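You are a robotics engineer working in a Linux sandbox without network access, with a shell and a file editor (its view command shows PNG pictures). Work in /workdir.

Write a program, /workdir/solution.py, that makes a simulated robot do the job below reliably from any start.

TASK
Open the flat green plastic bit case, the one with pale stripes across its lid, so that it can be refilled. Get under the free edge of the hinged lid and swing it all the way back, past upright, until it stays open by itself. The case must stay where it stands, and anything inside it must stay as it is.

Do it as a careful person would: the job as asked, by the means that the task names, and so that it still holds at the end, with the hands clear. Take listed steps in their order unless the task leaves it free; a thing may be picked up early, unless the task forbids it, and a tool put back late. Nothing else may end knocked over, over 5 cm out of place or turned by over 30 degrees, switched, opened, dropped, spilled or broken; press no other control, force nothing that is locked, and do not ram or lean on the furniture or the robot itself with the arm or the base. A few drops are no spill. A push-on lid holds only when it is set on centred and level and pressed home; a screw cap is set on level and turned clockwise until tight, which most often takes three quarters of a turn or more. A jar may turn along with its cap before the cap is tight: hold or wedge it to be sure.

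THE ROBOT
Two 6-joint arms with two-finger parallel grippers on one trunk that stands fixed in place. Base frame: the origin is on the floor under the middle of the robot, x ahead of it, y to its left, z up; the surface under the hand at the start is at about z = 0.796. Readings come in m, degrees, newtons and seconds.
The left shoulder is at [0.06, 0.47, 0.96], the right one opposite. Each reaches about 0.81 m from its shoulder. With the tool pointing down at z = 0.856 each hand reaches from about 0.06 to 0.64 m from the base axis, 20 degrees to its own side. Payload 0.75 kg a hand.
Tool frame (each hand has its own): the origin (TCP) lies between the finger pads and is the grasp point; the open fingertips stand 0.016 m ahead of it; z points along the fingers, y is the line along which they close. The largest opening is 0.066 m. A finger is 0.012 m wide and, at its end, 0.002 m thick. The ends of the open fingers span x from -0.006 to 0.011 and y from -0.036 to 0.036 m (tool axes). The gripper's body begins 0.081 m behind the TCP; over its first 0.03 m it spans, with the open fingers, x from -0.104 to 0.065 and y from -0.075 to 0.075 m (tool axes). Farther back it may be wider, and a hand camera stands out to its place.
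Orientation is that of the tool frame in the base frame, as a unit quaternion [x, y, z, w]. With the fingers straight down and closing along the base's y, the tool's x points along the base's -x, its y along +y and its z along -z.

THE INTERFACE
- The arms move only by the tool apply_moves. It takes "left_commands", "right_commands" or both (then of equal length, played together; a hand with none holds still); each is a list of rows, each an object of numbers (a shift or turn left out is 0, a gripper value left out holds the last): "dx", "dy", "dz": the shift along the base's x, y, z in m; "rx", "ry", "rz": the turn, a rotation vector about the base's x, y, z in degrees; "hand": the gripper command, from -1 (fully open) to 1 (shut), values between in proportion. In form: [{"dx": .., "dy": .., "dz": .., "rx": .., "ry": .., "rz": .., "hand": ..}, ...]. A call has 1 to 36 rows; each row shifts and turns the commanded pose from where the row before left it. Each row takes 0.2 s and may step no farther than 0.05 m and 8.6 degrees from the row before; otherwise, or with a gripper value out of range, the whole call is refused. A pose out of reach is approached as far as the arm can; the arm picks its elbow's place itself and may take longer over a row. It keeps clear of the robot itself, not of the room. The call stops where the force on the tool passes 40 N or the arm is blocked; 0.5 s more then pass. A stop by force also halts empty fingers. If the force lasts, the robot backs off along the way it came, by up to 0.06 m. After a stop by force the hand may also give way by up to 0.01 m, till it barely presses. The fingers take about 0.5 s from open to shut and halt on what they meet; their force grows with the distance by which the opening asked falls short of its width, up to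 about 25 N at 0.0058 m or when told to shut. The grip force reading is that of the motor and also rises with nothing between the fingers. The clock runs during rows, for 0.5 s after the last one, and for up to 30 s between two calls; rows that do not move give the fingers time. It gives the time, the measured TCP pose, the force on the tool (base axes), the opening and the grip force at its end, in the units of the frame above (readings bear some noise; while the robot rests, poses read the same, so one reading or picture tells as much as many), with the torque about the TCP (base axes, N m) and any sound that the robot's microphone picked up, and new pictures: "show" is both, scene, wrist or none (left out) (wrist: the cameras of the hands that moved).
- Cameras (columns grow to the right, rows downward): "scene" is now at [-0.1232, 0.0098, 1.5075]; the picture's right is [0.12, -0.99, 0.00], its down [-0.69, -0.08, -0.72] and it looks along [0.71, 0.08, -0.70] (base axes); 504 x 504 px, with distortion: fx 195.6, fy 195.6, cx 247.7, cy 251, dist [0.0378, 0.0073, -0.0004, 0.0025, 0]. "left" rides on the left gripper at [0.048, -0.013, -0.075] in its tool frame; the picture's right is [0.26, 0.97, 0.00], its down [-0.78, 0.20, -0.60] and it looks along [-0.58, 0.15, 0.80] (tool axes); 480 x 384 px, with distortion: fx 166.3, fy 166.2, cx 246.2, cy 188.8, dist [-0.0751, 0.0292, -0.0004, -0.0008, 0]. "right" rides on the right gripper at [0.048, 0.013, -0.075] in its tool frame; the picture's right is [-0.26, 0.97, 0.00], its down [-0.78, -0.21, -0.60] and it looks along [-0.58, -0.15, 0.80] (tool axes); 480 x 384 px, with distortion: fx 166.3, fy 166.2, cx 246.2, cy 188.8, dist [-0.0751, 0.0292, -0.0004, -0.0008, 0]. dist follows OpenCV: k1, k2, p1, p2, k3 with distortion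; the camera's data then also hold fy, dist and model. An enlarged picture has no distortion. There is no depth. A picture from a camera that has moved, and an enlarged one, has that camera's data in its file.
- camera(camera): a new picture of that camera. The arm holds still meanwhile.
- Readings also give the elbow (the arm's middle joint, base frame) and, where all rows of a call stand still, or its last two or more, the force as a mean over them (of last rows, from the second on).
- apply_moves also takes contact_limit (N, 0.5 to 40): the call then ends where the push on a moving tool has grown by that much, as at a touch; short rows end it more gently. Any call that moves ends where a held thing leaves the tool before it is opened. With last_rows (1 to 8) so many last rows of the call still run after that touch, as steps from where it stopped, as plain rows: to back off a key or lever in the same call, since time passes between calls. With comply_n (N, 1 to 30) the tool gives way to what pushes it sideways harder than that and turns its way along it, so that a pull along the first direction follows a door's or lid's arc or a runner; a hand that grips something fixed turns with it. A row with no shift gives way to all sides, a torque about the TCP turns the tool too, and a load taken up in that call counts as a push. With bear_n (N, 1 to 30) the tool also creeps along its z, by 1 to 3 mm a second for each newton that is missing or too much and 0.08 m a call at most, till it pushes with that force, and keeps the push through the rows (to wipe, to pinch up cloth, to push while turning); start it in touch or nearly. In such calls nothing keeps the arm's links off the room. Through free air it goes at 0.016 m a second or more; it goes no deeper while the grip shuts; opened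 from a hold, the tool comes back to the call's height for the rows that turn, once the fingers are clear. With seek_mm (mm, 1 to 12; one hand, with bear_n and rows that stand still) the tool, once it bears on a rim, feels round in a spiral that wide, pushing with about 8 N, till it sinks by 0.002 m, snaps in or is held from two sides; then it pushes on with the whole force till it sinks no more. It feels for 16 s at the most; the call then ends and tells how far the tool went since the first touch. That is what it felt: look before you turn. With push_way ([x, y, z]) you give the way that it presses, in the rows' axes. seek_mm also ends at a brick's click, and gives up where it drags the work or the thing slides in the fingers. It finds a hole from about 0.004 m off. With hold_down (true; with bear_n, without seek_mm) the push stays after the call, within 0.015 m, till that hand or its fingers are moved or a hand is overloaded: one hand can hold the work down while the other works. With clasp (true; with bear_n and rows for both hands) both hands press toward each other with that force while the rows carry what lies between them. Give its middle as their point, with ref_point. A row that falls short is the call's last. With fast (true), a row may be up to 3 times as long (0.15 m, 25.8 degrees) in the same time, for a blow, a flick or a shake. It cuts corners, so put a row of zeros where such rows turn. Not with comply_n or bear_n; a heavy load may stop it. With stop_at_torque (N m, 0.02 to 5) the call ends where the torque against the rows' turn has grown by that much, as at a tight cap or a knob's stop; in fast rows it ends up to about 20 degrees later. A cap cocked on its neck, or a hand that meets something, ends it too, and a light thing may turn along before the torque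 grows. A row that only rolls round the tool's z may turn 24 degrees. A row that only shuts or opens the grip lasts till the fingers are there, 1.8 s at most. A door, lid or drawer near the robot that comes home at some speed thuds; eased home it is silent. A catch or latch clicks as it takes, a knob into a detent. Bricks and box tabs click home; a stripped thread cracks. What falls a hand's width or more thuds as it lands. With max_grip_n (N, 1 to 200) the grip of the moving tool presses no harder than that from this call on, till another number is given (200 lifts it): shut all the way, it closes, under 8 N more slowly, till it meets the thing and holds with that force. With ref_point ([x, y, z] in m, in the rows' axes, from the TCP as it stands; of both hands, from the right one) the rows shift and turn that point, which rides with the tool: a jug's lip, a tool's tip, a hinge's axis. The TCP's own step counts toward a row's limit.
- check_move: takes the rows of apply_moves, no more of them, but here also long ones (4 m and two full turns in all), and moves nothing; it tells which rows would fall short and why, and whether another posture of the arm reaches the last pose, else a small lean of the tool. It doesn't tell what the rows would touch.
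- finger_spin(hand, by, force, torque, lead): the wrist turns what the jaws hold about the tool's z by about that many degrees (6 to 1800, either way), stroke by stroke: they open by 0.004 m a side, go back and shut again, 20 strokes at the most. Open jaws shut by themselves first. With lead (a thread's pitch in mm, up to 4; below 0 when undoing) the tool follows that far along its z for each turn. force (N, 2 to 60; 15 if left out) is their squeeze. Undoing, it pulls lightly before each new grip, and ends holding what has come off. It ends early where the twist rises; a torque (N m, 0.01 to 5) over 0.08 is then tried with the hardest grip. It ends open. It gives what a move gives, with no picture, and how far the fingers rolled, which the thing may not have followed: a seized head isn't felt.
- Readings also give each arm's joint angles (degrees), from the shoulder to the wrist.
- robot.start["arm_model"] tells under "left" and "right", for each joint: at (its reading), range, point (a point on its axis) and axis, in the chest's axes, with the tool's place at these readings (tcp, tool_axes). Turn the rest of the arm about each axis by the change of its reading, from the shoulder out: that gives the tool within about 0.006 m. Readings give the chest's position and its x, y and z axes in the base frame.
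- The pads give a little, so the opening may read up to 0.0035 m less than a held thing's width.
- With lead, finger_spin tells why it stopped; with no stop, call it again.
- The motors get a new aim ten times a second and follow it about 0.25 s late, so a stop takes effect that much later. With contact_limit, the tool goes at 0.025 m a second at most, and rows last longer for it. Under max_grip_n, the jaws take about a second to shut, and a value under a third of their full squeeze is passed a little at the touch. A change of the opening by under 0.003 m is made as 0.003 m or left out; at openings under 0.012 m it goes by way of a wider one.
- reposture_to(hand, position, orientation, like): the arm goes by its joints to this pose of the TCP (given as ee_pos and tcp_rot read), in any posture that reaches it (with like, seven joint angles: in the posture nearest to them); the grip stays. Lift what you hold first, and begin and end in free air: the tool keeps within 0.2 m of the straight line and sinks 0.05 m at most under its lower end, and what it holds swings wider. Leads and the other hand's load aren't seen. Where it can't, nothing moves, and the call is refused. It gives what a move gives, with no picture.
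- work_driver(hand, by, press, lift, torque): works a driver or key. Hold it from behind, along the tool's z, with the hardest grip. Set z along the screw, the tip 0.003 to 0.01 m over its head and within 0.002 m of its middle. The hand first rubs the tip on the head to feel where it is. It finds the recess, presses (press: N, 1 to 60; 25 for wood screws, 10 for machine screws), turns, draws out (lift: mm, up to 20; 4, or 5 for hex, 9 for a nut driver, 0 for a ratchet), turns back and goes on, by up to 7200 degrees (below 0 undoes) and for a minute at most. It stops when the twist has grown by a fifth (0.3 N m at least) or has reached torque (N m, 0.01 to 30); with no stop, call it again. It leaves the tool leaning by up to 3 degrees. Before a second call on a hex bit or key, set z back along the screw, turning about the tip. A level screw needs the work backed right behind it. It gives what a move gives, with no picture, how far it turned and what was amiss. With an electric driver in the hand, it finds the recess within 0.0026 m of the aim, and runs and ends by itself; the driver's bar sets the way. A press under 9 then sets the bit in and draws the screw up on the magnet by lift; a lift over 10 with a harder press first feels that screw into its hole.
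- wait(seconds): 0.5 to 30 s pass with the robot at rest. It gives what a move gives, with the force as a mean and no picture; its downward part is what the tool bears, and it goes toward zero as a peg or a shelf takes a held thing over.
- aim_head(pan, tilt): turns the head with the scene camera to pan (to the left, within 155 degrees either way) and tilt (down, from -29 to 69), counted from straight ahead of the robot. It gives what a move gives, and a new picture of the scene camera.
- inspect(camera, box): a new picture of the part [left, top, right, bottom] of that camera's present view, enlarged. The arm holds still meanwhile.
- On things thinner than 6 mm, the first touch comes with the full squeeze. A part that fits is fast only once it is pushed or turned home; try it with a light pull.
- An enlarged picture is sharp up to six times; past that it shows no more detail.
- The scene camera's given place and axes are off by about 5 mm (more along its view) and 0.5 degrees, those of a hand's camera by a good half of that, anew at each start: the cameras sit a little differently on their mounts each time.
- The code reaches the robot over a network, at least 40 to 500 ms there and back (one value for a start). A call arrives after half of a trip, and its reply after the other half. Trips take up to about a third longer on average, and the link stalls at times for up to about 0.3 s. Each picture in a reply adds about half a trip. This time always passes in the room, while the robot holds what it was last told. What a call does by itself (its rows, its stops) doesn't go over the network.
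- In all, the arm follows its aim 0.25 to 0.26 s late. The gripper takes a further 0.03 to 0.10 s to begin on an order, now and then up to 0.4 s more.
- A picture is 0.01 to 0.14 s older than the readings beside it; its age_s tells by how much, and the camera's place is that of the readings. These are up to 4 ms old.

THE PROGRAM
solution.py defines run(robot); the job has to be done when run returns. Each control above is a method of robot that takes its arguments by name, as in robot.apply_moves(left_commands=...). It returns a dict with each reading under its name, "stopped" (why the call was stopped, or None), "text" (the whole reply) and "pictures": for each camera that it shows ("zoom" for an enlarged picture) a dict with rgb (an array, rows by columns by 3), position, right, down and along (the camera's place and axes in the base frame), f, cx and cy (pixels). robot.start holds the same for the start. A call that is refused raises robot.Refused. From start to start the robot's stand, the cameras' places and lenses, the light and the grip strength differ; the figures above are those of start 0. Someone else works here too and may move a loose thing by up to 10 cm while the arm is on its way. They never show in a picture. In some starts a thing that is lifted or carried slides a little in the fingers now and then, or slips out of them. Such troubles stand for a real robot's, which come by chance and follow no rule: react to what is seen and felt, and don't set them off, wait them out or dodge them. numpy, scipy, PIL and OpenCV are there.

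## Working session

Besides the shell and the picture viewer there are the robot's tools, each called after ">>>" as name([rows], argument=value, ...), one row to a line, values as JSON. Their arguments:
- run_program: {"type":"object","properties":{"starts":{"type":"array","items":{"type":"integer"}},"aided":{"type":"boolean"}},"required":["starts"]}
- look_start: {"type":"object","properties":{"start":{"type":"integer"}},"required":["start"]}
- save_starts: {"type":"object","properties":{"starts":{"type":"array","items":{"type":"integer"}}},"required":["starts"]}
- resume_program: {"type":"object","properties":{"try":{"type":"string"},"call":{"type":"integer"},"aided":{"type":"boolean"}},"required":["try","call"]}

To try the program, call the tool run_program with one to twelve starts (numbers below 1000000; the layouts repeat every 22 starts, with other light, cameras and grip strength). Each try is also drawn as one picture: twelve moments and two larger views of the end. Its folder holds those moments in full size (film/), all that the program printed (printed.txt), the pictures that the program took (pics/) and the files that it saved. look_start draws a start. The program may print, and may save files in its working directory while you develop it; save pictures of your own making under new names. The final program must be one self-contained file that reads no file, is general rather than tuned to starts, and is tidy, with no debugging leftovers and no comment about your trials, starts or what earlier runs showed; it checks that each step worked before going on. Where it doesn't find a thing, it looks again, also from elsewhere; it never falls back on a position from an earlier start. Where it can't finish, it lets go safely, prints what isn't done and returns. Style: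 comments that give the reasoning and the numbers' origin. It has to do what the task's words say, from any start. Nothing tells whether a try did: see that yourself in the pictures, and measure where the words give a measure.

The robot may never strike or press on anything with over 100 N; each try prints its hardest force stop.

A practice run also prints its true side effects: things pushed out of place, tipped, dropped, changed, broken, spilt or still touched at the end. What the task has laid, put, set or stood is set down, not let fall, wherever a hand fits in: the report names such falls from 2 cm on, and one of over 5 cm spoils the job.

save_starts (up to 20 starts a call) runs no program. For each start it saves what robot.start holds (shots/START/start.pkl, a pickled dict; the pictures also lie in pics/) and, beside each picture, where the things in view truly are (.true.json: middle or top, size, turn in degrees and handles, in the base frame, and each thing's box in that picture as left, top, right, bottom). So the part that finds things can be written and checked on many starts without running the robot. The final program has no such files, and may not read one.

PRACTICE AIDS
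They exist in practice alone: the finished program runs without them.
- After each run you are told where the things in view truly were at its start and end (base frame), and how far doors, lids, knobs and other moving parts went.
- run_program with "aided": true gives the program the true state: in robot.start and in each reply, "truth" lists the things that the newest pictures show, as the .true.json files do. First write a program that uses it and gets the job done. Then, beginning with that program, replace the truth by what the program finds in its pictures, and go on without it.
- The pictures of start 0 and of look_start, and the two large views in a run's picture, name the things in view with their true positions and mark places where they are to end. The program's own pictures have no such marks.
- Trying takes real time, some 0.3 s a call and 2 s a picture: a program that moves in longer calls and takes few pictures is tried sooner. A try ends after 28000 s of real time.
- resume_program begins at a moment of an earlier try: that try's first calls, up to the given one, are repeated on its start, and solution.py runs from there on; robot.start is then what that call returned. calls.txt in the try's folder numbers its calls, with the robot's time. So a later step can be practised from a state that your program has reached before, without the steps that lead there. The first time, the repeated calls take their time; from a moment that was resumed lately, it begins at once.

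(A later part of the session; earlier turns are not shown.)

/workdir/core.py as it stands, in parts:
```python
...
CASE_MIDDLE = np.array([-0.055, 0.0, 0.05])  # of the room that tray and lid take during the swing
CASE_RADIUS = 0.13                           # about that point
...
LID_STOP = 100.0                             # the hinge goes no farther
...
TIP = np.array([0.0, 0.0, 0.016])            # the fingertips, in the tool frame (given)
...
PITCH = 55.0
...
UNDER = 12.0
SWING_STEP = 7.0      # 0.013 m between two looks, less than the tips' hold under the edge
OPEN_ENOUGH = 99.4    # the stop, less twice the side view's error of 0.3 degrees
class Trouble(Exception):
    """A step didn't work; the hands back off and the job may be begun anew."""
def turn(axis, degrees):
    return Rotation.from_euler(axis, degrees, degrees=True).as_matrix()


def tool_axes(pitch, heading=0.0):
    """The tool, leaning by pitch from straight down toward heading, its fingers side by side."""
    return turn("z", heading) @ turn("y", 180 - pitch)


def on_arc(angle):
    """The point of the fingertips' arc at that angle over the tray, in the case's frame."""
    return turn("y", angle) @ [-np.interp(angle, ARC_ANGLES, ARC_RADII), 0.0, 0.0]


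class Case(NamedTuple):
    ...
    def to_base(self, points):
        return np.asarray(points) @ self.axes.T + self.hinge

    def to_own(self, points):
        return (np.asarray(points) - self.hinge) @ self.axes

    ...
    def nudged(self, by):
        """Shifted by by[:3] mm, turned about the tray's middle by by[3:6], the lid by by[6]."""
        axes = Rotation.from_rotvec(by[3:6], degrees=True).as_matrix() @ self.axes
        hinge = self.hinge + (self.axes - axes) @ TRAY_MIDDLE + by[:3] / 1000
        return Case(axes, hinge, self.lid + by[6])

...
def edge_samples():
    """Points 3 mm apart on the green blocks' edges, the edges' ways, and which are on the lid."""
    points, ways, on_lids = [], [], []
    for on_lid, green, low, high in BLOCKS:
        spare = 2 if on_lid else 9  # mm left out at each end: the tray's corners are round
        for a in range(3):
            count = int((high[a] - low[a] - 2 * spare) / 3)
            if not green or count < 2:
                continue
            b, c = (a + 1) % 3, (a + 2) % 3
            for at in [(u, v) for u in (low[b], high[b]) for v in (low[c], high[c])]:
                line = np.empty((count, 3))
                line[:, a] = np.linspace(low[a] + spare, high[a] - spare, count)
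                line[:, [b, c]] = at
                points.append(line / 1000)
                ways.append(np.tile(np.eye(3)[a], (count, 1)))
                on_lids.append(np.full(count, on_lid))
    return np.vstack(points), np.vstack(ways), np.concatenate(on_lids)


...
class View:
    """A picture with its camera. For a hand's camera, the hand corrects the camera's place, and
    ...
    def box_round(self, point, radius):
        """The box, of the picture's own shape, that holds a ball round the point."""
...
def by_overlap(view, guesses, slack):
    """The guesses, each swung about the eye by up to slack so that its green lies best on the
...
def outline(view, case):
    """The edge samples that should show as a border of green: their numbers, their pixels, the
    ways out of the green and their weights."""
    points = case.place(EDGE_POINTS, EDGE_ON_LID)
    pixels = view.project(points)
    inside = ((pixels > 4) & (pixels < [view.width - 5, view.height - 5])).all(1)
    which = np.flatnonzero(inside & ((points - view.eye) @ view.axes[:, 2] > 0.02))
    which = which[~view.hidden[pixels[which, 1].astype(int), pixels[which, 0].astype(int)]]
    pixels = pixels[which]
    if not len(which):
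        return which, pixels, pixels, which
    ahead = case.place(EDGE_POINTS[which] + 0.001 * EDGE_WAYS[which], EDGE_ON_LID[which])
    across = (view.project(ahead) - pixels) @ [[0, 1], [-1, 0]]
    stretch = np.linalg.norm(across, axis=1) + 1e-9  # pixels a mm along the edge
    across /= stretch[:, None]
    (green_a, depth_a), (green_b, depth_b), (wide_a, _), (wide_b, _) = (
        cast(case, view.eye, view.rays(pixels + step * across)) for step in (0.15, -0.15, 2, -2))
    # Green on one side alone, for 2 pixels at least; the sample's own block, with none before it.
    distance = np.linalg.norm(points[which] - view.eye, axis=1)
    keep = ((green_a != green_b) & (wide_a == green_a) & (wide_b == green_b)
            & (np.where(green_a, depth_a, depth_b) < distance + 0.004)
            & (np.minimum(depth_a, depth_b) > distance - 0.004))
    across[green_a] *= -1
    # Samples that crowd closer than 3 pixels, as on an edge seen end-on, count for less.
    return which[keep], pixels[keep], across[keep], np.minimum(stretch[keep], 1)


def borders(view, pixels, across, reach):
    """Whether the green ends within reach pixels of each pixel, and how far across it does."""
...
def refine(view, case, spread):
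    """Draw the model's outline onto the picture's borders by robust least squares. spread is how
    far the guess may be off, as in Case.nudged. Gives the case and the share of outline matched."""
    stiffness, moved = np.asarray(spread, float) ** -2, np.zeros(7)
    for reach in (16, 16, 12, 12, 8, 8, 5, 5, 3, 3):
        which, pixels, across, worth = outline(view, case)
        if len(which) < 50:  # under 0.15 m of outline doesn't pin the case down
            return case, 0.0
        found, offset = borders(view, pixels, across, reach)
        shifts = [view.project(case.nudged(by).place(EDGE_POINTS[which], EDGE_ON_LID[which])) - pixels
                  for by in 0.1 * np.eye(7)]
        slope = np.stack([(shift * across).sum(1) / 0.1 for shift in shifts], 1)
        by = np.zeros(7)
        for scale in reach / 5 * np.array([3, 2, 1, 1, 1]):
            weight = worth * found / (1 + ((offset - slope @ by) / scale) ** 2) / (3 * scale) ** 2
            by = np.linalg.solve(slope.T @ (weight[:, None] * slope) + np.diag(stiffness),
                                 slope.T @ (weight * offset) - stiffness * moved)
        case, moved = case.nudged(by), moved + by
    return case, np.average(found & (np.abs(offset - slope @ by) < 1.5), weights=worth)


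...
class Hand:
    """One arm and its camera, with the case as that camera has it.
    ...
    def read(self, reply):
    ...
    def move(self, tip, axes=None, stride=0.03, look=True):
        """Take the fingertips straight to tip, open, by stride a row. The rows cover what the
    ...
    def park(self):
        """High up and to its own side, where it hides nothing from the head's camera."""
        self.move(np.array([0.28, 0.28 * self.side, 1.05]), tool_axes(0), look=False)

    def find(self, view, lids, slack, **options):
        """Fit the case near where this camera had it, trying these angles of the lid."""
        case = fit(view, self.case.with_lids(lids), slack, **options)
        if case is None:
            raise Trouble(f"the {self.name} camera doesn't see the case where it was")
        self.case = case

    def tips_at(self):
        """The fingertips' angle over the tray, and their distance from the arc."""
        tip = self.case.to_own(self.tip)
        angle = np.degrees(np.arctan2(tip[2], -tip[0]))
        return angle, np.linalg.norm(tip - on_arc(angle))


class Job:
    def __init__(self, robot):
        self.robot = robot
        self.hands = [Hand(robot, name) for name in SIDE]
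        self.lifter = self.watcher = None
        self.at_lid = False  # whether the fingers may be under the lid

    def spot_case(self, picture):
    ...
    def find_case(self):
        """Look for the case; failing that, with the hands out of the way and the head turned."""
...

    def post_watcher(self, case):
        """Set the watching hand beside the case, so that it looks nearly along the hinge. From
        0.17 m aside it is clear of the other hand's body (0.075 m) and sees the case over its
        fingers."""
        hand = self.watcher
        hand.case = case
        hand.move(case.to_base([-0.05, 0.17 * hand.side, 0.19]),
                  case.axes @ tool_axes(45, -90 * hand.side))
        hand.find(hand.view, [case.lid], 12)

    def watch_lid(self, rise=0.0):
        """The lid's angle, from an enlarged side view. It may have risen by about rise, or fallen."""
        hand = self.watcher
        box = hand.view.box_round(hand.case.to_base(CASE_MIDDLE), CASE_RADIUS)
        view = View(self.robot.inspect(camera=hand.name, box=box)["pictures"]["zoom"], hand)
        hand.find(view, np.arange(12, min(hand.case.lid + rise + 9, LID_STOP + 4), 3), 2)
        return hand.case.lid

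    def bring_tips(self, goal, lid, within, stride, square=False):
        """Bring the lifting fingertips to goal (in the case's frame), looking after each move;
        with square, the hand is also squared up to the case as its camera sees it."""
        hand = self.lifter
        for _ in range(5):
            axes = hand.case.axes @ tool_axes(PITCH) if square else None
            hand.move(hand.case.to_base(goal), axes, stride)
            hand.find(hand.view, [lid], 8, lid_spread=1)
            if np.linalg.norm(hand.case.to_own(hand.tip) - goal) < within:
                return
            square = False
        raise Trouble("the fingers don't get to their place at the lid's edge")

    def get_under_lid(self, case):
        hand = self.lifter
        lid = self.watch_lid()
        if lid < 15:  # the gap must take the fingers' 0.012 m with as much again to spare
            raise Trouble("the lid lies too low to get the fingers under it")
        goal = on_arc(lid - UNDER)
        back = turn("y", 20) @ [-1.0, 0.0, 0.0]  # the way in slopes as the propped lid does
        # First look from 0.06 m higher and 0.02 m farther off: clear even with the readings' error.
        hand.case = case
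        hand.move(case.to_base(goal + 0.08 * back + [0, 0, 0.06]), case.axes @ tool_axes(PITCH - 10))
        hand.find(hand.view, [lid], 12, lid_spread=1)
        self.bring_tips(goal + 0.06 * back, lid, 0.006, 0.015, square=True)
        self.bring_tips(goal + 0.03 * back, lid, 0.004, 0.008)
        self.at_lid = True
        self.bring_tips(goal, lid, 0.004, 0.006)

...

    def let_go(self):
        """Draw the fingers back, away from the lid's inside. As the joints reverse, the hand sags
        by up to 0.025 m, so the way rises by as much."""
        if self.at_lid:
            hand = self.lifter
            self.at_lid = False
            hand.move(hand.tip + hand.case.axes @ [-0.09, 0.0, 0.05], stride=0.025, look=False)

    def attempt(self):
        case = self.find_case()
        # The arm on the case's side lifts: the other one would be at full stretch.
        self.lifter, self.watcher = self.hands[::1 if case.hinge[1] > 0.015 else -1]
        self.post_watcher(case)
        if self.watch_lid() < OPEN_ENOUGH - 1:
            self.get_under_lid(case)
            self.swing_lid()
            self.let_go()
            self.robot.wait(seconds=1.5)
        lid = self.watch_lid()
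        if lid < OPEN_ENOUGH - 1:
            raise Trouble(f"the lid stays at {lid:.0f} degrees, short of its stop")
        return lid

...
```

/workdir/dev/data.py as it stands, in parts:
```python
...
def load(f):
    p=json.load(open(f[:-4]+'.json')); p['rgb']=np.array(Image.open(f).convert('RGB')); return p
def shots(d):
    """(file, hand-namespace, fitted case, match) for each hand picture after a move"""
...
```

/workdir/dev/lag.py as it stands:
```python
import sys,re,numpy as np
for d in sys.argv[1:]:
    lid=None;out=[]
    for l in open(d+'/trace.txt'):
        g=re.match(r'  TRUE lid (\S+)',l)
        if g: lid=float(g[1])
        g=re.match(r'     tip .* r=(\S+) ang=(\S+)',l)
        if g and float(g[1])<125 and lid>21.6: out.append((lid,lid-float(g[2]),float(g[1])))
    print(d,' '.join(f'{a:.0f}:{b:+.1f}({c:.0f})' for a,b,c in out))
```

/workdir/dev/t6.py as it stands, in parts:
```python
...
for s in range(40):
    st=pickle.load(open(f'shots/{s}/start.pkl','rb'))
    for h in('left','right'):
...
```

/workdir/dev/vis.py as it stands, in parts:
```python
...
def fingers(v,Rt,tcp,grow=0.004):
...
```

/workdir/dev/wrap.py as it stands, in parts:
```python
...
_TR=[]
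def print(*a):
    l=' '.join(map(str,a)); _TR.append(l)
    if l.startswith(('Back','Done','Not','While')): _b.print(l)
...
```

View /workdir/dev/o2.png

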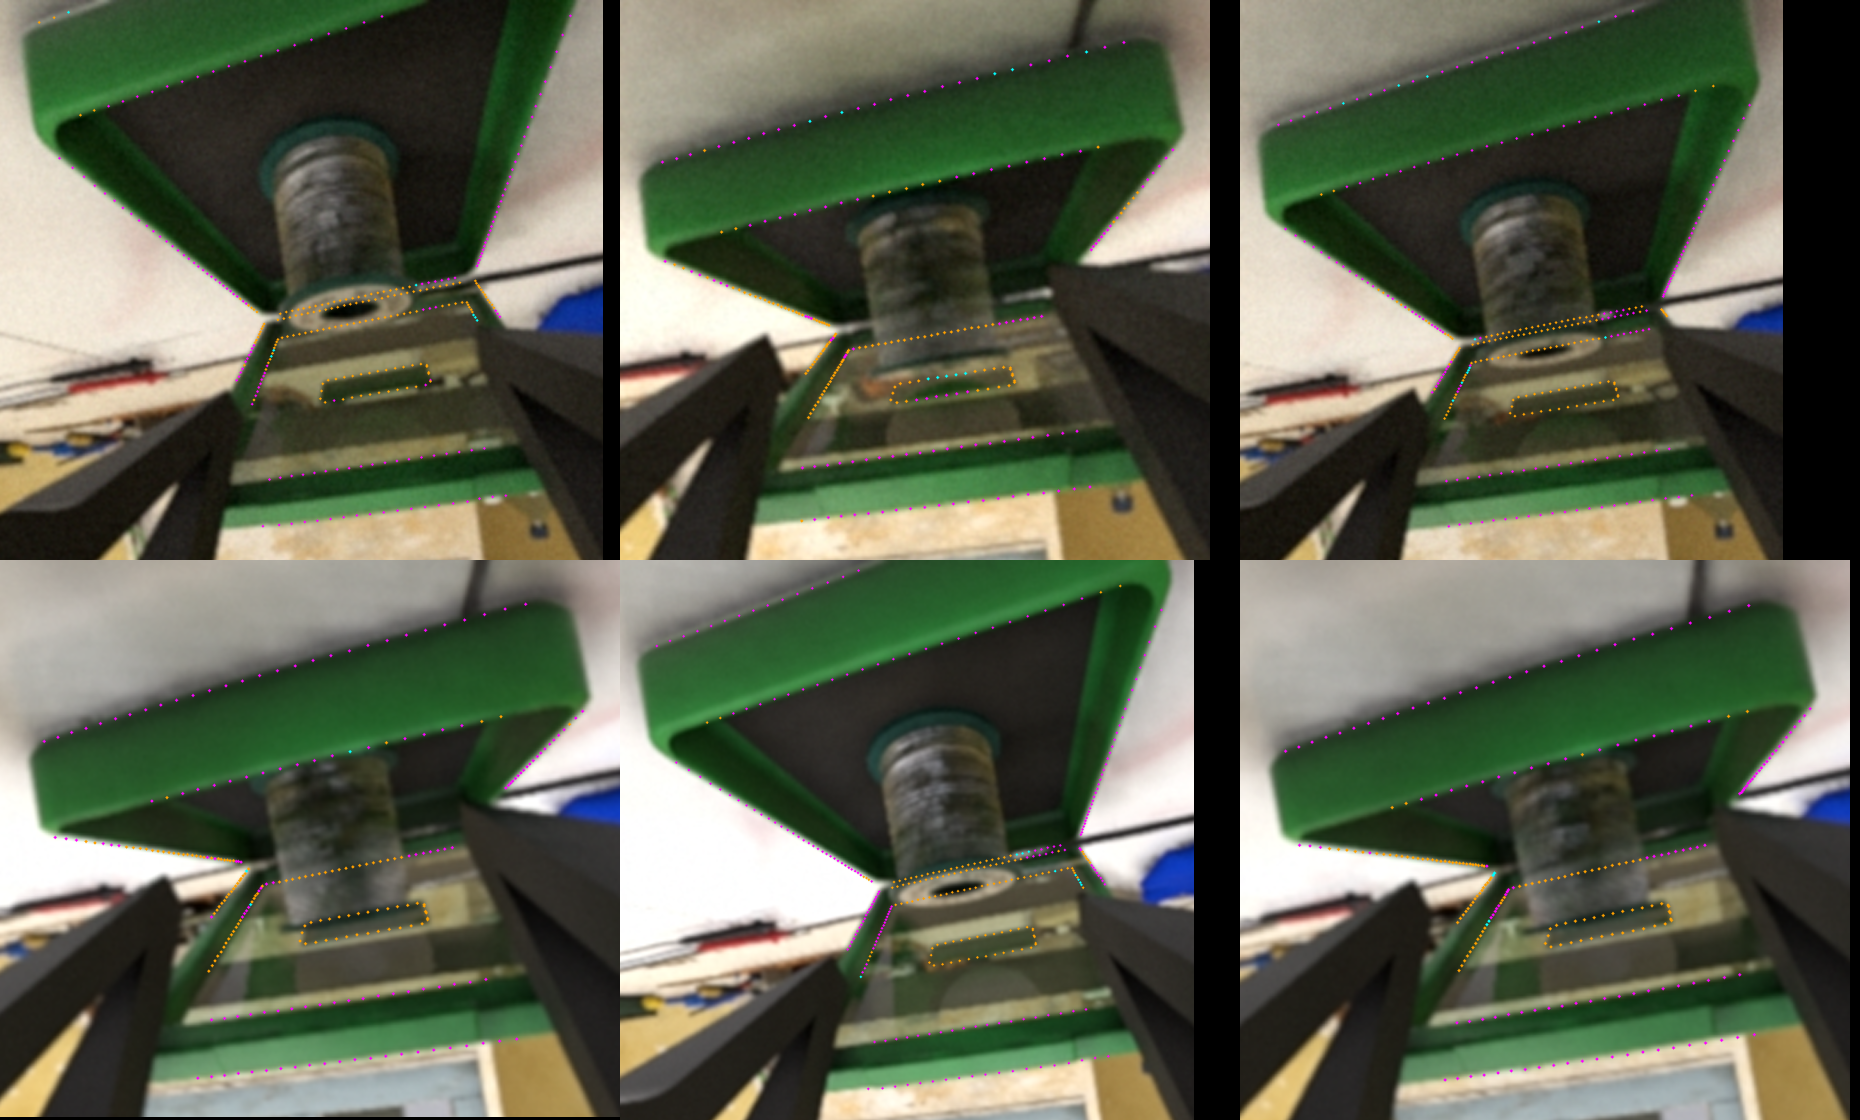

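```bash
cd /workdir && python3 - <<'E'
s=open('core.py').read()
def rep(a,b):
    global s
    assert s.count(a)==1,(s.count(a),a)
    s=s.replace(a,b)
rep('''            if not green or count < 2:
                continue''','''            if not green or count < 2 or high[2] - low[2] < 1:  # from below, the label is dull
                continue''')
rep('''    ways out of the green and their weights."""''','''    ways out of the green, and how many pixels a mm of the edge takes there."""''')
rep('''    stretch = np.linalg.norm(across, axis=1) + 1e-9  # pixels a mm along the edge
''','''    stretch = np.linalg.norm(across, axis=1) + 1e-9
''')
rep('''    # Samples that crowd closer than 3 pixels, as on an edge seen end-on, count for less.
    return which[keep], pixels[keep], across[keep], np.minimum(stretch[keep], 1)
''','''    return which[keep], pixels[keep], across[keep], stretch[keep]
''')
rep('''which, pixels, across, worth = outline''','''which, pixels, across, stretch = outline''')
rep('''        found, offset = borders(view, pixels, across, reach)
''','''        found, offset = borders(view, pixels, across, reach)
        worth = found * np.minimum(stretch, 1)  # samples under 3 pixels apart tell much the same
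''')
rep('''weight = worth * found / (1 +''','''weight = worth / (1 +''')
rep('''weights=worth)''','''weights=stretch)''')
open('core.py','w').write(s)
E
cat > dev/t8.py <<'E'
import os; os.environ['OMP_NUM_THREADS']='1'; os.environ['OPENBLAS_NUM_THREADS']='1'
import sys; sys.path.insert(0,'/workdir/dev')
from data import *
from multiprocessing import Pool
def best(v,g,slack,ls):
    F=[C.refine(v,c,[15,15,15,5,5,5,ls]) for c in C.by_overlap(v,[g],slack)[:3]]
    c,m=max(F,key=lambda p:p[1],default=(None,0))
    if c is not None and c.axes[2,2]<np.cos(np.radians(12)): m=0
    return c,m
def job(d):
    cv2.setNumThreads(1); rng=np.random.default_rng(1); out=[]
    for j,(f,hd,c,m0) in enumerate(shots(d)):
        v=C.View(load(f),hd); tip=hd.tcp+hd.axes@C.TIP
        c1,m=best(v,c,8,1); out.append((0,j,m,np.linalg.norm(c1.to_own(tip)-c.to_own(tip))*1e3,0))
        for k in range(6 if j<7 else 1):
            a=rng.uniform(0,6.28); r=rng.uniform(10,100)
            c2,m=best(v,c.nudged(np.array([r*np.cos(a),r*np.sin(a),0,0,0,rng.normal()*8,0])),12 if j<2 else 8,1)
            out.append((1,j,m,np.linalg.norm(c2.to_own(tip)-c.to_own(tip))*1e3 if c2 is not None else 99,r))
    return out
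if __name__=='__main__':
    O=np.array(sum(Pool(8).map(job,sys.argv[1:]),[]))
    t=O[O[:,0]==0]; print('true m',np.percentile(t[:,2],[0,1,5,50]).round(2),'shift',np.percentile(t[:,3],[50,95,100]).round(1))
    w=O[O[:,0]==1]; g=w[w[:,3]<4]; b=w[w[:,3]>=4]
    print(len(w),'recovered',len(g),np.percentile(g[:,2],[0,5,50]).round(2),'false',len(b)); np.set_printoptions(suppress=True)
    print(b[np.argsort(-b[:,2])][:25,1:].round(2))
E
nproc; time python3 dev/t8.py runs/009_start*
```

```text
2
true m [0.66 0.71 0.73 0.83] shift [0.3 1.2 4. ]
477 recovered 116 [0.4  0.73 0.83] false 361
[[ 0.    0.94  5.27 38.06]
 [ 1.    0.94  4.29 33.61]
 [ 0.    0.93  7.49 46.83]
 [ 0.    0.92  9.51 46.83]
 [ 1.    0.91  5.28 66.11]
 [ 1.    0.91  7.39 66.11]
 [ 0.    0.88  7.5  22.06]
 [ 0.    0.87  5.49 22.06]
 [ 0.    0.84  4.2  22.06]
 [ 0.    0.83  5.2  22.06]
 [ 0.    0.82 13.24 95.54]
 [ 0.    0.82  8.98 77.82]
 [ 0.    0.82  6.86 77.82]
 [ 5.    0.81  5.08 48.81]
 [ 0.    0.81  6.27 77.82]
 [ 0.    0.8  16.06 77.82]
 [ 0.    0.8  42.05 46.83]
 [ 1.    0.8  26.28 66.11]
 [ 0.    0.79 43.66 46.83]
 [ 0.    0.79  7.11 38.06]
 [ 0.    0.78 14.13 77.82]
 [ 0.    0.78 44.4  46.83]
 [ 0.    0.78 46.59 46.83]
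 [ 0.    0.78 15.93 77.82]
 [ 6.    0.77  4.5  33.12]]
real	0m33.332s
user	1m5.349s
sys	0m0.298s
```

```bash
cd /workdir && sed -i 's/    print(b\[np.argsort.*/    for lo,hi in((0,0),(1,1),(2,6),(7,99)):\n        x=b[(b[:,1]>=lo)\&(b[:,1]<=hi)]; print(lo,hi,len(x),x[np.argsort(-x[:,2])][:12,2:4].round(2).tolist())/' dev/t8.py && python3 dev/t8.py runs/009_start*
```

```text
true m [0.66 0.71 0.73 0.83] shift [0.3 1.2 4. ]
477 recovered 116 [0.4  0.73 0.83] false 361
0 0 38 [[0.94, 5.27], [0.93, 7.49], [0.92, 9.51], [0.88, 7.5], [0.87, 5.49], [0.84, 4.2], [0.83, 5.2], [0.82, 13.24], [0.82, 8.98], [0.82, 6.86], [0.81, 6.27], [0.8, 16.06]]
1 1 25 [[0.94, 4.29], [0.91, 5.28], [0.91, 7.39], [0.8, 26.28], [0.75, 32.33], [0.64, 33.53], [0.56, 51.25], [0.54, 65.48], [0.52, 56.45], [0.38, 74.02], [0.38, 81.38], [0.35, 43.01]]
2 6 202 [[0.81, 5.08], [0.77, 4.5], [0.76, 4.16], [0.72, 5.54], [0.68, 19.5], [0.67, 15.45], [0.66, 11.29], [0.66, 20.65], [0.66, 16.03], [0.63, 15.81], [0.6, 26.87], [0.59, 30.19]]
7 99 96 [[0.6, 18.55], [0.58, 12.54], [0.51, 27.33], [0.47, 8.19], [0.46, 6.78], [0.46, 11.79], [0.45, 12.9], [0.45, 14.86], [0.44, 5.95], [0.44, 15.63], [0.39, 40.82], [0.36, 16.15]]
```

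```bash
cd /workdir && cat > dev/drift.py <<'E'
import sys,re,numpy as np
for d in sys.argv[1:]:
    T=open(d+'/trace.txt').read().split('\n'); h=[l for l in T if l.startswith('move')][0].split()[1]
    V=np.array([eval(g[1])+eval(g[2])+[float(g[3])] for l in T for g in [re.match(r'  fit '+h+r' m=.*H=(\[.*?\]) r=(\[.*?\]) lid=(\S+)',l)] if g])
    D=V[2:]-V[1]; print(d,'wide-zoom',(V[0]-V[1]).round(1)[:3],'drift',D.min(0)[:6].round(1),D.max(0)[:6].round(1))
E
python3 dev/drift.py runs/009_start*
```

```text
runs/009_start0 wide-zoom [-0.6  0.1  0.4] drift [-0.1 -0.1 -0.4 -0.1 -0.2 -0.5] [1.2 2.8 2.6 0.9 0.4 0.2]
runs/009_start11 wide-zoom [-0.5 -0.2  0.2] drift [ 0.   0.1 -0.1  0.1 -0.2 -0.3] [1.1 3.5 2.7 0.9 0.3 0.2]
runs/009_start13 wide-zoom [ 0.  -0.7  0.7] drift [-0.1 -2.  -0.1 -0.7 -0.2 -0.3] [0.7 0.2 1.6 0.3 0.3 0.2]
runs/009_start16 wide-zoom [-1.1 -2.2 -1.7] drift [-0.1 -0.1 -0.1 -0.1 -0.1 -0.4] [1.8 3.3 2.1 0.8 0.3 0.2]
runs/009_start19 wide-zoom [-0.5  1.1  1.2] drift [-0.1 -0.9 -0.7 -0.1 -0.1 -0.3] [1.  2.6 2.5 0.7 0.4 0.2]
runs/009_start23 wide-zoom [ 0.6 -0.8  0.3] drift [-0.1 -1.  -0.3 -0.4 -0.1 -0.1] [0.6 0.2 1.  0.2 0.2 0.3]
runs/009_start3 wide-zoom [-1.2 -0.4  0. ] drift [ 0.   0.1  0.  -0.2 -0.2 -0.1] [1.9 4.  3.1 0.8 0.3 0.4]
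runs/009_start6 wide-zoom [-0.6 -0.8 -0.5] drift [ 0.   0.   0.1 -0.1 -0.1 -0.5] [1.4 2.8 2.  0.7 0.3 0. ]
```

```bash
cd /workdir && python3 - <<'E'
s=open('core.py').read()
def rep(a,b):
    global s
    assert s.count(a)==1,(s.count(a),a)
    s=s.replace(a,b)
a=s.index("    def post_watcher(self, case):"); b=s.index("    def let_go(self):")
s=s[:a]+'''    def post_watcher(self, case):
        """Set the watching hand beside the case, so that it looks nearly along the hinge. From
        0.17 m aside it is clear of the other hand's body (0.075 m) and sees the case over its
        fingers."""
        hand = self.watcher
        hand.case, self.stood = case, None
        hand.move(case.to_base([-0.05, 0.17 * hand.side, 0.19]),
                  case.axes @ tool_axes(45, -90 * hand.side))
        hand.find(hand.view, [case.lid], 12)

    def watch_lid(self, rise=0.0):
        """The lid's angle, from an enlarged side view: it may have risen by about rise, or fallen.
        The view also tells whether the case still stands where it stood."""
        hand = self.watcher
        box = hand.view.box_round(hand.case.to_base(CASE_MIDDLE), CASE_RADIUS)
        view = View(self.robot.inspect(camera=hand.name, box=box)["pictures"]["zoom"], hand)
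        hand.find(view, np.arange(12, min(hand.case.lid + rise + 9, LID_STOP + 4), 3), 2)
        self.stood = self.stood or hand.case
        # The fit is good to 0.002 m across the view and 0.004 m along it; three times that is real.
        if np.hypot(*self.stood.to_own(hand.case.hinge)[:2] / [0.002, 0.004]) > 3:
            raise Trouble("the case has shifted")
        return hand.case.lid

    def bring_tips(self, goal, within, stride, square=False):
        """Bring the lifting fingertips to goal (in the case's frame), looking after each move;
        with square, the hand is also squared up to the case as its camera sees it."""
        hand = self.lifter
        for _ in range(5):
            axes = hand.case.axes @ tool_axes(PITCH) if square else None
            hand.move(hand.case.to_base(goal), axes, stride)
            hand.find(hand.view, [self.watch_lid()], 8, lid_spread=1)
            if np.linalg.norm(hand.case.to_own(hand.tip) - goal) < within:
                return
            square = False
        raise Trouble("the fingers don't get to their place at the lid's edge")

    def get_under_lid(self, case, lid):
        """Slide the fingertips in under the free edge, by stages, more slowly as they near it."""
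        hand = self.lifter
        if lid - UNDER < 5:  # 0.01 m: the fingertips' own width
            raise Trouble("the lid lies too low to get the fingers under it")
        goal = on_arc(lid - UNDER)
        back = turn("y", 20) @ [-1.0, 0.0, 0.0]  # the way in slopes as the propped lid does
        # First look from 0.06 m higher and 0.02 m farther off: clear even with the readings' error.
        hand.case = case
        hand.move(case.to_base(goal + 0.08 * back + [0, 0, 0.06]), case.axes @ tool_axes(PITCH - 10))
        hand.find(hand.view, [self.watch_lid()], 12, lid_spread=1)
        self.bring_tips(goal + 0.06 * back, 0.006, 0.015, square=True)
        self.bring_tips(goal + 0.03 * back, 0.004, 0.008)
        self.at_lid = True
        self.bring_tips(goal, 0.004, 0.006)

    def swing_lid(self):
        """Carry the lid round the hinge, a step and a look at a time, up to its stop."""
        hand = self.lifter
        lid = self.watcher.case.lid
        for _ in range(40):
            angle, astray = hand.tips_at()
            if angle > lid + 15 or astray > 0.018:
                raise Trouble("the fingers aren't under the lid")
            if lid < LID_STOP - SWING_STEP:
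                # A joint that reverses sticks for a while, and the tips leave the arc. Then the
                # step is shortened, down to a fifth at 0.006 m, and serves to bring them back.
                step = SWING_STEP * np.interp(astray, [0.002, 0.006], [1.0, 0.2])
                start = hand.case.to_base(on_arc(angle))
            else:
                # Sliding the tips along the lid would swing it too, so near the stop they aren't.
                step, start = SWING_STEP, hand.tip
            step = min(step, 0.7 * (LID_STOP + 0.5 - lid))  # ease the lid onto its stop
            shift = hand.case.axes @ (on_arc(angle + step) - on_arc(angle))
            hand.move(start + shift, stride=0.005)
            lid = self.watch_lid(step)
            if lid >= OPEN_ENOUGH:
                return
            hand.find(hand.view, [lid], 6, lid_spread=0.5)
        raise Trouble("the lid doesn't get to its stop")

'''+s[b:]
rep('''        if self.watch_lid() < OPEN_ENOUGH - 1:
            self.get_under_lid(case)
            self.swing_lid()
            self.let_go()
            self.robot.wait(seconds=1.5)
        lid = self.watch_lid()
''','''        lid = self.watch_lid()
        if lid < OPEN_ENOUGH - 1:
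            self.get_under_lid(case, lid)
            self.swing_lid()
            self.let_go()
            self.robot.wait(seconds=1.5)
            lid = self.watch_lid()
''')
rep('''        self.lifter = self.watcher = None
''','''        self.lifter = self.watcher = None
        self.stood = None    # the case as the watching camera first had it
''')
open('core.py','w').write(s)
E
cat > dev/push.py <<'E'


# ---------------- development only: first shove the case, or break off mid-swing, then run
_PLAN=__PLAN__
_run2=_run
def _run(robot):
    key=min(_PLAN,key=lambda k:np.linalg.norm(np.array(k)-robot.start['left_ee_pos']))
    kind,*a=_PLAN[key]; print('Back plan',kind,a)
    global PITCH
    if kind=='push':
        job=Job(robot); case=job.find_case()
        job.lifter,job.watcher=job.hands[::1 if case.hinge[1]>0.015 else -1]
        job.post_watcher(case); h=job.lifter; h.case=case; keep=PITCH; PITCH=42
        h.move(case.to_base([-0.19,a[0],0.10]),case.axes@tool_axes(42)); h.find(h.view,[21.3],12,lid_spread=1)
        for g in([-0.165,a[0],0.03],[-0.15,a[0],0.008],[-0.145,a[0],0.0],[-0.14,a[0],0.0]):
            h.move(h.case.to_base(g),None,0.01); h.find(h.view,[21.3],8,lid_spread=1,needs=0.3)
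        for i in range(4): h.move(h.tip+h.case.axes@[(a[1]+0.01)/4,0,0],None,0.005,look=False)
        h.move(h.tip+[-0.05,0,0.02],look=False); h.move(h.tip+[-0.04,0,0.12],look=False); PITCH=keep
        for h in job.hands: h.park()
        r=robot.wait(seconds=0.5); robot.start={**r,'pictures':{}}; _TR.append('Back pushed')
    if kind=='break':
        w=Job.watch_lid; done=[]
        def watch(self,rise=0.0):
            lid=w(self,rise)
            for x in a:
                if lid>x and x not in done: done.append(x); raise Trouble(f'made-up trouble at {lid:.0f}')
            return lid
        Job.watch_lid=watch
    _run2(robot)
E
cat > dev/mk.py <<'E'
import sys,pickle
P=eval(sys.argv[1])
D={tuple(pickle.load(open(f'shots/{s}/start.pkl','rb'))['left_ee_pos']):v for s,v in P.items()}
open('solution.py','w').write(open('core.py').read()+open('dev/wrap.py').read()+open('dev/push.py').read().replace('__PLAN__',repr(D)))
E
python3 dev/mk.py "{9:('push',0,0.10),12:('push',0.07,0.06),4:('push',-0.07,0.06),5:('break',30,70),8:('break',48,92)}" && python3 -c "import solution"
```

```text
(no output)
```

>>> run_program(starts=[9,12,4,5,8], aided=true)

```text
start 9: the program ran to its end; ended at 113 s after 70 calls; force stops 0; side effects: bit case was pushed out of place; picture: runs/010_start9/film.png
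truly, at the start (base frame, m): bit case lid middle [0.404, -0.002, 0.845], turned to 21.3 degrees (shut 0.0, open 100.0); solder spool middle [0.392, 0.013, 0.822], turned -90.0 degrees; green bit case middle [0.4, 0.0, 0.805], turned -90.0 degrees; soldering iron cord middle [0.573, 0.253, 0.805]; black test probe middle [0.533, -0.199, 0.802], turned 91.0 degrees; blue rag middle [0.629, 0.23, 0.81], its own corners [[0.66, 0.292, 0.797], [0.744, 0.174, 0.817], [0.642, 0.205, 0.834], [0.525, 0.336, 0.8]], 27% lying open; red test probe middle [0.569, -0.214, 0.802], turned 87.0 degrees
truly, at the end (base frame, m): bit case lid middle [0.575, -0.004, 0.881], turned to 100.0 degrees (shut 0.0, open 100.0); black test probe middle [0.533, -0.199, 0.802], turned 91.0 degrees; soldering iron cord middle [0.58, 0.257, 0.806]; red test probe middle [0.569, -0.214, 0.802], turned 87.0 degrees; solder spool middle [0.484, 0.007, 0.822], turned -88.0 degrees; blue rag middle [0.629, 0.23, 0.811], its own corners [[0.66, 0.292, 0.797], [0.744, 0.174, 0.817], [0.642, 0.205, 0.834], [0.526, 0.336, 0.799]], 27% lying open; green bit case middle [0.492, -0.005, 0.805], turned -88.0 degrees; black test lead middle [0.538, -0.508, 0.799]
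truly, parts that move: bit case lid turns from 0 (shut) to 100 (open) degrees: 21.3 at the start, 21.3 to 100 on the way, 100 at the end
Back plan push [0, 0.1]
Done: the lid stands open by itself at 100 degrees.

start 12: the program ran to its end; ended at 127 s after 75 calls; force stops 0; side effects: none; picture: runs/010_start12/film.png
truly, at the start (base frame, m): bit case lid middle [0.404, -0.002, 0.845], turned to 21.3 degrees (shut 0.0, open 100.0); solder spool middle [0.392, 0.013, 0.822], turned -90.0 degrees; green bit case middle [0.4, 0.0, 0.805], turned -90.0 degrees; black test probe middle [0.533, -0.199, 0.802], turned 91.0 degrees; red test probe middle [0.569, -0.214, 0.802], turned 87.0 degrees; soldering iron cord middle [0.573, 0.253, 0.805]
truly, at the end (base frame, m): bit case lid middle [0.518, -0.042, 0.881], turned to 99.7 degrees (shut 0.0, open 100.0); black test probe middle [0.533, -0.199, 0.802], turned 91.0 degrees; soldering iron cord middle [0.573, 0.253, 0.805]; solder spool middle [0.438, 0.001, 0.822], turned -109.0 degrees; red test probe middle [0.569, -0.214, 0.802], turned 87.0 degrees; green bit case middle [0.441, -0.014, 0.805], turned -109.0 degrees; blue rag middle [0.629, 0.23, 0.81], its own corners [[0.66, 0.292, 0.797], [0.744, 0.174, 0.817], [0.642, 0.205, 0.834], [0.525, 0.336, 0.8]], 27% lying open; black test lead middle [0.538, -0.508, 0.799]
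truly, parts that move: bit case lid turns from 0 (shut) to 100 (open) degrees: 21.3 at the start, 21.3 to 99.7 on the way, 99.7 at the end
Back plan push [0.07, 0.06]
Done: the lid stands open by itself at 100 degrees.

start 4: the program ran to its end; ended at 114 s after 76 calls; force stops 0; side effects: none; picture: runs/010_start4/film.png
truly, at the start (base frame, m): bit case lid middle [0.354, 0.048, 0.845], turned to 21.3 degrees (shut 0.0, open 100.0); solder spool middle [0.342, 0.063, 0.822], turned -90.0 degrees; green bit case middle [0.35, 0.05, 0.805], turned -90.0 degrees; black test probe middle [0.483, -0.149, 0.802], turned 91.0 degrees; soldering iron cord middle [0.523, 0.303, 0.805]; red test probe middle [0.519, -0.164, 0.802], turned 87.0 degrees; blue rag middle [0.579, 0.28, 0.81], its own corners [[0.61, 0.342, 0.797], [0.694, 0.224, 0.817], [0.592, 0.255, 0.834], [0.475, 0.386, 0.8]], 27% lying open; cream power strip middle [0.659, 0.153, 0.813], turned -147.0 degrees; soldering iron plug middle [0.712, 0.184, 0.823], turned -147.0 degrees
truly, at the end (base frame, m): bit case lid middle [0.473, 0.086, 0.881], turned to 99.8 degrees (shut 0.0, open 100.0); solder spool middle [0.382, 0.079, 0.822], turned -77.0 degrees; black test probe middle [0.483, -0.149, 0.802], turned 91.0 degrees; soldering iron cord middle [0.523, 0.303, 0.805]; green bit case middle [0.392, 0.068, 0.805], turned -77.0 degrees; red test probe middle [0.519, -0.164, 0.802], turned 87.0 degrees; black test lead middle [0.488, -0.458, 0.799]; blue rag middle [0.579, 0.28, 0.81], its own corners [[0.61, 0.342, 0.797], [0.694, 0.224, 0.817], [0.592, 0.255, 0.834], [0.475, 0.386, 0.8]], 27% lying open; blue test lead middle [0.515, -0.463, 0.799]; blackened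 glass fuse middle [0.555, 0.499, 0.799], turned -91.0 degrees
truly, parts that move: bit case lid turns from 0 (shut) to 100 (open) degrees: 21.3 at the start, 21.3 to 99.8 on the way, 99.8 at the end
Back plan push [-0.07, 0.06]
Done: the lid stands open by itself at 100 degrees.

start 5: the program ran to its end; ended at 169 s after 95 calls; force stops 0; side effects: none; picture: runs/010_start5/film.png
truly, at the start (base frame, m): bit case lid middle [0.354, -0.002, 0.845], turned to 21.3 degrees (shut 0.0, open 100.0); solder spool middle [0.342, 0.013, 0.822], turned -90.0 degrees; green bit case middle [0.35, 0.0, 0.805], turned -90.0 degrees; black test probe middle [0.483, -0.199, 0.802], turned 91.0 degrees; soldering iron cord middle [0.523, 0.253, 0.805]; red test probe middle [0.519, -0.214, 0.802], turned 87.0 degrees; blue rag middle [0.579, 0.23, 0.81], its own corners [[0.61, 0.292, 0.797], [0.694, 0.174, 0.817], [0.592, 0.205, 0.834], [0.475, 0.336, 0.8]], 27% lying open; cream power strip middle [0.659, 0.103, 0.813], turned -147.0 degrees; soldering iron plug middle [0.712, 0.134, 0.823], turned -147.0 degrees; teal soldering iron middle [0.669, 0.35, 0.815], turned 0.0 degrees
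truly, at the end (base frame, m): bit case lid middle [0.433, -0.002, 0.881], turned to 100.0 degrees (shut 0.0, open 100.0); black test probe middle [0.483, -0.199, 0.802], turned 91.0 degrees; soldering iron cord middle [0.523, 0.253, 0.805]; red test probe middle [0.519, -0.214, 0.802], turned 87.0 degrees; solder spool middle [0.343, 0.013, 0.822], turned -90.0 degrees; blue rag middle [0.579, 0.23, 0.81], its own corners [[0.61, 0.292, 0.797], [0.694, 0.174, 0.817], [0.592, 0.205, 0.834], [0.475, 0.336, 0.8]], 27% lying open; green bit case middle [0.35, 0.0, 0.805], turned -90.0 degrees; black test lead middle [0.488, -0.508, 0.799]; blue test lead middle [0.515, -0.513, 0.799]; teal soldering iron middle [0.669, 0.35, 0.815], turned 0.0 degrees
truly, parts that move: bit case lid turns from 0 (shut) to 100 (open) degrees: 21.3 at the start, 21.3 to 100 on the way, 100 at the end
Back plan break [30, 70]
Backing off: made-up trouble at 33.
Backing off: made-up trouble at 76.
Done: the lid stands open by itself at 100 degrees.

start 8: the program ran to its end; ended at 165 s after 109 calls; force stops 0; side effects: none; picture: runs/010_start8/film.png
truly, at the start (base frame, m): bit case lid middle [0.354, -0.002, 0.845], turned to 21.3 degrees (shut 0.0, open 100.0); solder spool middle [0.342, 0.013, 0.822], turned -90.0 degrees; green bit case middle [0.35, 0.0, 0.805], turned -90.0 degrees; black test probe middle [0.483, -0.199, 0.802], turned 91.0 degrees; red test probe middle [0.519, -0.214, 0.802], turned 87.0 degrees; soldering iron cord middle [0.523, 0.253, 0.805]; blue rag middle [0.579, 0.23, 0.81], its own corners [[0.61, 0.292, 0.797], [0.694, 0.174, 0.817], [0.592, 0.205, 0.834], [0.475, 0.336, 0.8]], 27% lying open; cream power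 strip middle [0.659, 0.103, 0.813], turned -147.0 degrees; teal soldering iron middle [0.669, 0.35, 0.815], turned 0.0 degrees; soldering iron plug middle [0.712, 0.134, 0.823], turned -147.0 degrees
truly, at the end (base frame, m): bit case lid middle [0.433, -0.001, 0.881], turned to 100.0 degrees (shut 0.0, open 100.0); black test probe middle [0.483, -0.199, 0.802], turned 91.0 degrees; soldering iron cord middle [0.523, 0.253, 0.805]; red test probe middle [0.519, -0.214, 0.802], turned 87.0 degrees; solder spool middle [0.343, 0.013, 0.822], turned -90.0 degrees; green bit case middle [0.35, 0.0, 0.805], turned -90.0 degrees; blue rag middle [0.579, 0.23, 0.81], its own corners [[0.61, 0.292, 0.797], [0.694, 0.174, 0.817], [0.592, 0.205, 0.834], [0.475, 0.336, 0.8]], 27% lying open; black test lead middle [0.488, -0.508, 0.799]; blue test lead middle [0.515, -0.513, 0.799]; teal soldering iron middle [0.669, 0.35, 0.815], turned 0.0 degrees
truly, parts that move: bit case lid turns from 0 (shut) to 100 (open) degrees: 21.3 at the start, 21.3 to 100 on the way, 100 at the end
Back plan break [48, 92]
Backing off: made-up trouble at 50.
Backing off: made-up trouble at 97.
Done: the lid stands open by itself at 100 degrees.
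```

```bash
cd /workdir && python3 dev/summ.py runs/010_start*; python3 dev/lag.py runs/010_start{9,12,4}; for s in 5 8; do echo == $s; grep -E "TRUE|Backing" runs/010_start$s/trace.txt | cut -c1-52 | grep -B1 -A4 Backing; done; for s in 9 12 4; do sed -n '/Back pushed/,$p' runs/010_start$s/trace.txt | grep -o '|F|=[0-9]*' | tr -d '|F=' | tr '\n' ' '; grep -B200 'Back pushed' runs/010_start$s/trace.txt | grep TRUE | tail -1;  grep TRUE runs/010_start$s/trace.txt | tail -1; done; python3 - <<'E'
import pickle
L,st=pickle.load(open('/workdir/runs/010_start9/log.pkl','rb')); last=None
for i,(n,k,o) in enumerate(L):
    tr=o.get('truth')
    if tr:
        tr=tr if isinstance(tr,list) else tr['things']
        c=[t.get('centre') for t in tr if 'iron cord' in t['name']]; b=[t.get('centre') for t in tr if t['name']=='green bit case']
        if c and c!=last: print(i,n,o.get('clock'),c,b); last=c
E
```

```text
010_start12: lid 99.7 case0 [0.4 0. ] d [ 41. -14.] yaw -19 tiltmax 0 spool [5. 2.] scene:0.31 left:0.73 right:0.74 r 98-111 y 4 F 28 moves 42 est 99.5
      Back plan push [0.07, 0.06]
      Back pushed
010_start4: lid 99.8 case0 [0.35 0.05] d [42. 18.] yaw 13 tiltmax 0 spool [-2. -2.] scene:0.90 right:0.72 left:0.72 r 95-111 y 6 F 21 moves 43 est 99.9
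      Back plan push [-0.07, 0.06]
      move left t=16.9 by [7.6, -0.4, -8.2] at [0.2525, -0.0126, 0.8231] |F|=9  left hand out of reach, approached as far as the arm can: row 2 (row 2: the arm would meet the robot's body; short by 0.006 m and 0.0 degrees)
      move left t=17.8 by [9.6, -0.7, -4.3] at [0.2525, -0.0127, 0.823] |F|=7  left hand out of reach, approached as far as the arm can: row 1 (row 1: the arm would meet the robot's body; short by 0.005 m and 0.0 degrees)
      Back pushed
010_start5: lid 100.0 case0 [0.35 0.  ] d [0. 0.] yaw 0 tiltmax 0 spool [1. 0.] scene:0.93 left:0.73 right:0.69 r 99-123 y 4 F 20 moves 48 est 100.0
      Back plan break [30, 70]
      Backing off: made-up trouble at 33.
      Backing off: made-up trouble at 76.
010_start8: lid 100.0 case0 [0.35 0.  ] d [0. 0.] yaw 0 tiltmax 0 spool [1. 0.] scene:0.83 left:0.72 right:0.72 r 97-133 y 5 F 24 moves 55 est 99.8
      Back plan break [48, 92]
      Backing off: made-up trouble at 50.
      Backing off: made-up trouble at 97.
010_start9: lid 100.0 case0 [0.4 0. ] d [92. -5.] yaw 2 tiltmax 0 spool [ 0. -1.] scene:0.93 left:0.73 right:0.72 r 99-112 y 2 F 26 moves 40 est 100.0
      Back plan push [0, 0.1]
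      Back pushed
runs/010_start9 25:+8.0(111) 30:+6.9(109) 36:+6.1(106) 42:+4.7(106) 48:+3.0(105) 56:+0.9(106) 62:+0.9(111) 63:+0.4(102) 68:-1.7(100) 74:-2.7(99) 81:-2.6(99) 88:-2.6(100) 94:-2.8(100) 99:-2.8(100)
runs/010_start12 22:+8.1(111) 24:+8.3(110) 30:+7.1(108) 35:+6.1(107) 41:+4.7(105) 47:+3.4(104) 52:+1.9(101) 58:+0.6(103) 62:-0.2(100) 68:-1.3(98) 75:-1.9(105) 78:-2.2(105) 80:-3.1(100) 87:-3.0(103) 92:-2.7(111) 93:-3.4(103) 98:-3.5(100)
runs/010_start4 25:+7.8(111) 31:+6.4(108) 37:+5.3(106) 42:+4.4(104) 47:+3.2(102) 52:+1.8(102) 57:+0.2(100) 63:-0.8(99) 69:-1.8(101) 74:-3.6(98) 81:-3.3(102) 88:-3.6(107) 89:-3.5(109) 90:-4.0(102) 95:-4.5(97) 98:-4.1(95)
== 5
  TRUE lid 33.1 [0.35, 0.0, 0.805] -90.0 0 [0.342, 0
Backing off: made-up trouble at 33.
  TRUE lid 21.3 [0.35, 0.0, 0.805] -90.0 0 [0.342, 0
  TRUE lid 24.0 [0.35, 0.0, 0.805] -90.0 0 [0.342, 0
  TRUE lid 28.7 [0.35, 0.0, 0.805] -90.0 0 [0.342, 0
  TRUE lid 28.8 [0.35, 0.0, 0.805] -90.0 0 [0.342, 0
--
  TRUE lid 76.2 [0.35, 0.0, 0.805] -90.0 0 [0.342, 0
Backing off: made-up trouble at 76.
  TRUE lid 76.4 [0.35, 0.0, 0.805] -90.0 0 [0.342, 0
  TRUE lid 79.9 [0.35, 0.0, 0.805] -90.0 0 [0.342, 0
  TRUE lid 80.0 [0.35, 0.0, 0.805] -90.0 0 [0.342, 0
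  TRUE lid 86.4 [0.35, 0.0, 0.805] -90.0 0 [0.342, 0
== 8
  TRUE lid 49.6 [0.35, 0.0, 0.805] -90.0 0 [0.342, 0
Backing off: made-up trouble at 50.
  TRUE lid 49.8 [0.35, 0.0, 0.805] -90.0 0 [0.342, 0
  TRUE lid 51.8 [0.35, 0.0, 0.805] -90.0 0 [0.342, 0
  TRUE lid 54.8 [0.35, 0.0, 0.805] -90.0 0 [0.342, 0
  TRUE lid 59.2 [0.35, 0.0, 0.805] -90.0 0 [0.343, 0
--
  TRUE lid 97.1 [0.35, 0.0, 0.805] -90.0 0 [0.343, 0
Backing off: made-up trouble at 97.
  TRUE lid 97.3 [0.35, 0.0, 0.805] -90.0 0 [0.343, 0
  TRUE lid 98.9 [0.35, 0.0, 0.805] -90.0 0 [0.343, 0
  TRUE lid 100.0 [0.35, 0.0, 0.805] -90.0 0 [0.343, 
18 16 4 16 15 17 7 7 9 8 8 8 6 9 18 17 20 20 23 22 26 26 24 22 8 13   TRUE lid 21.3 [0.493, -0.005, 0.805] -88.0 0 [0.485, 0.007, 0.822] -88.0 0
  TRUE lid 100.0 [0.492, -0.005, 0.805] -88.0 0 [0.484, 0.007, 0.822] -88.0 0
28 24 3 6 6 14 6 10 8 11 8 8 8 8 6 20 15 7 19 22 14 24 6 24 26 13 15 13   TRUE lid 21.3 [0.44, -0.014, 0.805] -109.0 0 [0.438, 0.001, 0.822] -109.0 0
  TRUE lid 99.7 [0.441, -0.014, 0.805] -109.0 0 [0.438, 0.001, 0.822] -109.0 0
20 17 6 8 7 5 12 9 9 8 15 12 9 8 9 8 9 8 7 8 12 6 7 5 16 14 11 9 9   TRUE lid 21.3 [0.392, 0.068, 0.805] -77.0 0 [0.382, 0.079, 0.822] -77.0 0
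  TRUE lid 99.8 [0.392, 0.068, 0.805] -77.0 0 [0.382, 0.079, 0.822] -77.0 0
0 camera None [[0.573, 0.253, 0.805]] [[0.4, 0.0, 0.805]]
10 apply_moves 24.8 [[0.577, 0.255, 0.806]] [[0.471, 0.0, 0.805]]
11 apply_moves 26.8 [[0.581, 0.257, 0.806]] [[0.497, -0.003, 0.805]]
12 apply_moves 28.0 [[0.58, 0.258, 0.806]] [[0.493, -0.005, 0.805]]
47 apply_moves 79.4 [[0.58, 0.257, 0.806]] [[0.492, -0.005, 0.805]]
```

```bash
cd /workdir && cat core.py > solution.py && cat >> solution.py <<'E'


def run(robot):
    for name,y in (("right",0.0),("left",0.05)):
        h=Hand(robot,name)
        def ok(tip,axes):
            shift=tip-axes@TIP-h.tcp; spin=Rotation.from_matrix(axes@h.axes.T).as_rotvec(degrees=True)
            rows=[dict(zip(("dx","dy","dz","rx","ry","rz"),(np.r_[shift+[0,0,0.08],spin]).tolist())),{"dz":-0.08}]
            t=robot.check_move(**{name+"_commands":rows})["text"]
            return "short by" not in t and "fall short" not in t,t
        for pitch in (50,55,60):
            out=[]
            for back,dx in ((0.06,-0.02),(0.06,0),(0.03,0),(0,0)):
                tip=np.array([0.415+dx,y,0.814])+on_arc(9.3)+back*(turn("y",20)@[-1.,0,0])
                lo,hi=-0.06,0.04
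                for _ in range(5):
                    m=(lo+hi)/2; g,t=ok(tip+[0,0,m],tool_axes(pitch))
                    if g: hi=m; tg=t
                    else: lo=m; tb=t
                out.append(round(hi*1e3))
            print(name,pitch,out)
    for t in ('tg','tb'): print(locals().get(t,'')[:300])
E
```

```text
(no output)
```

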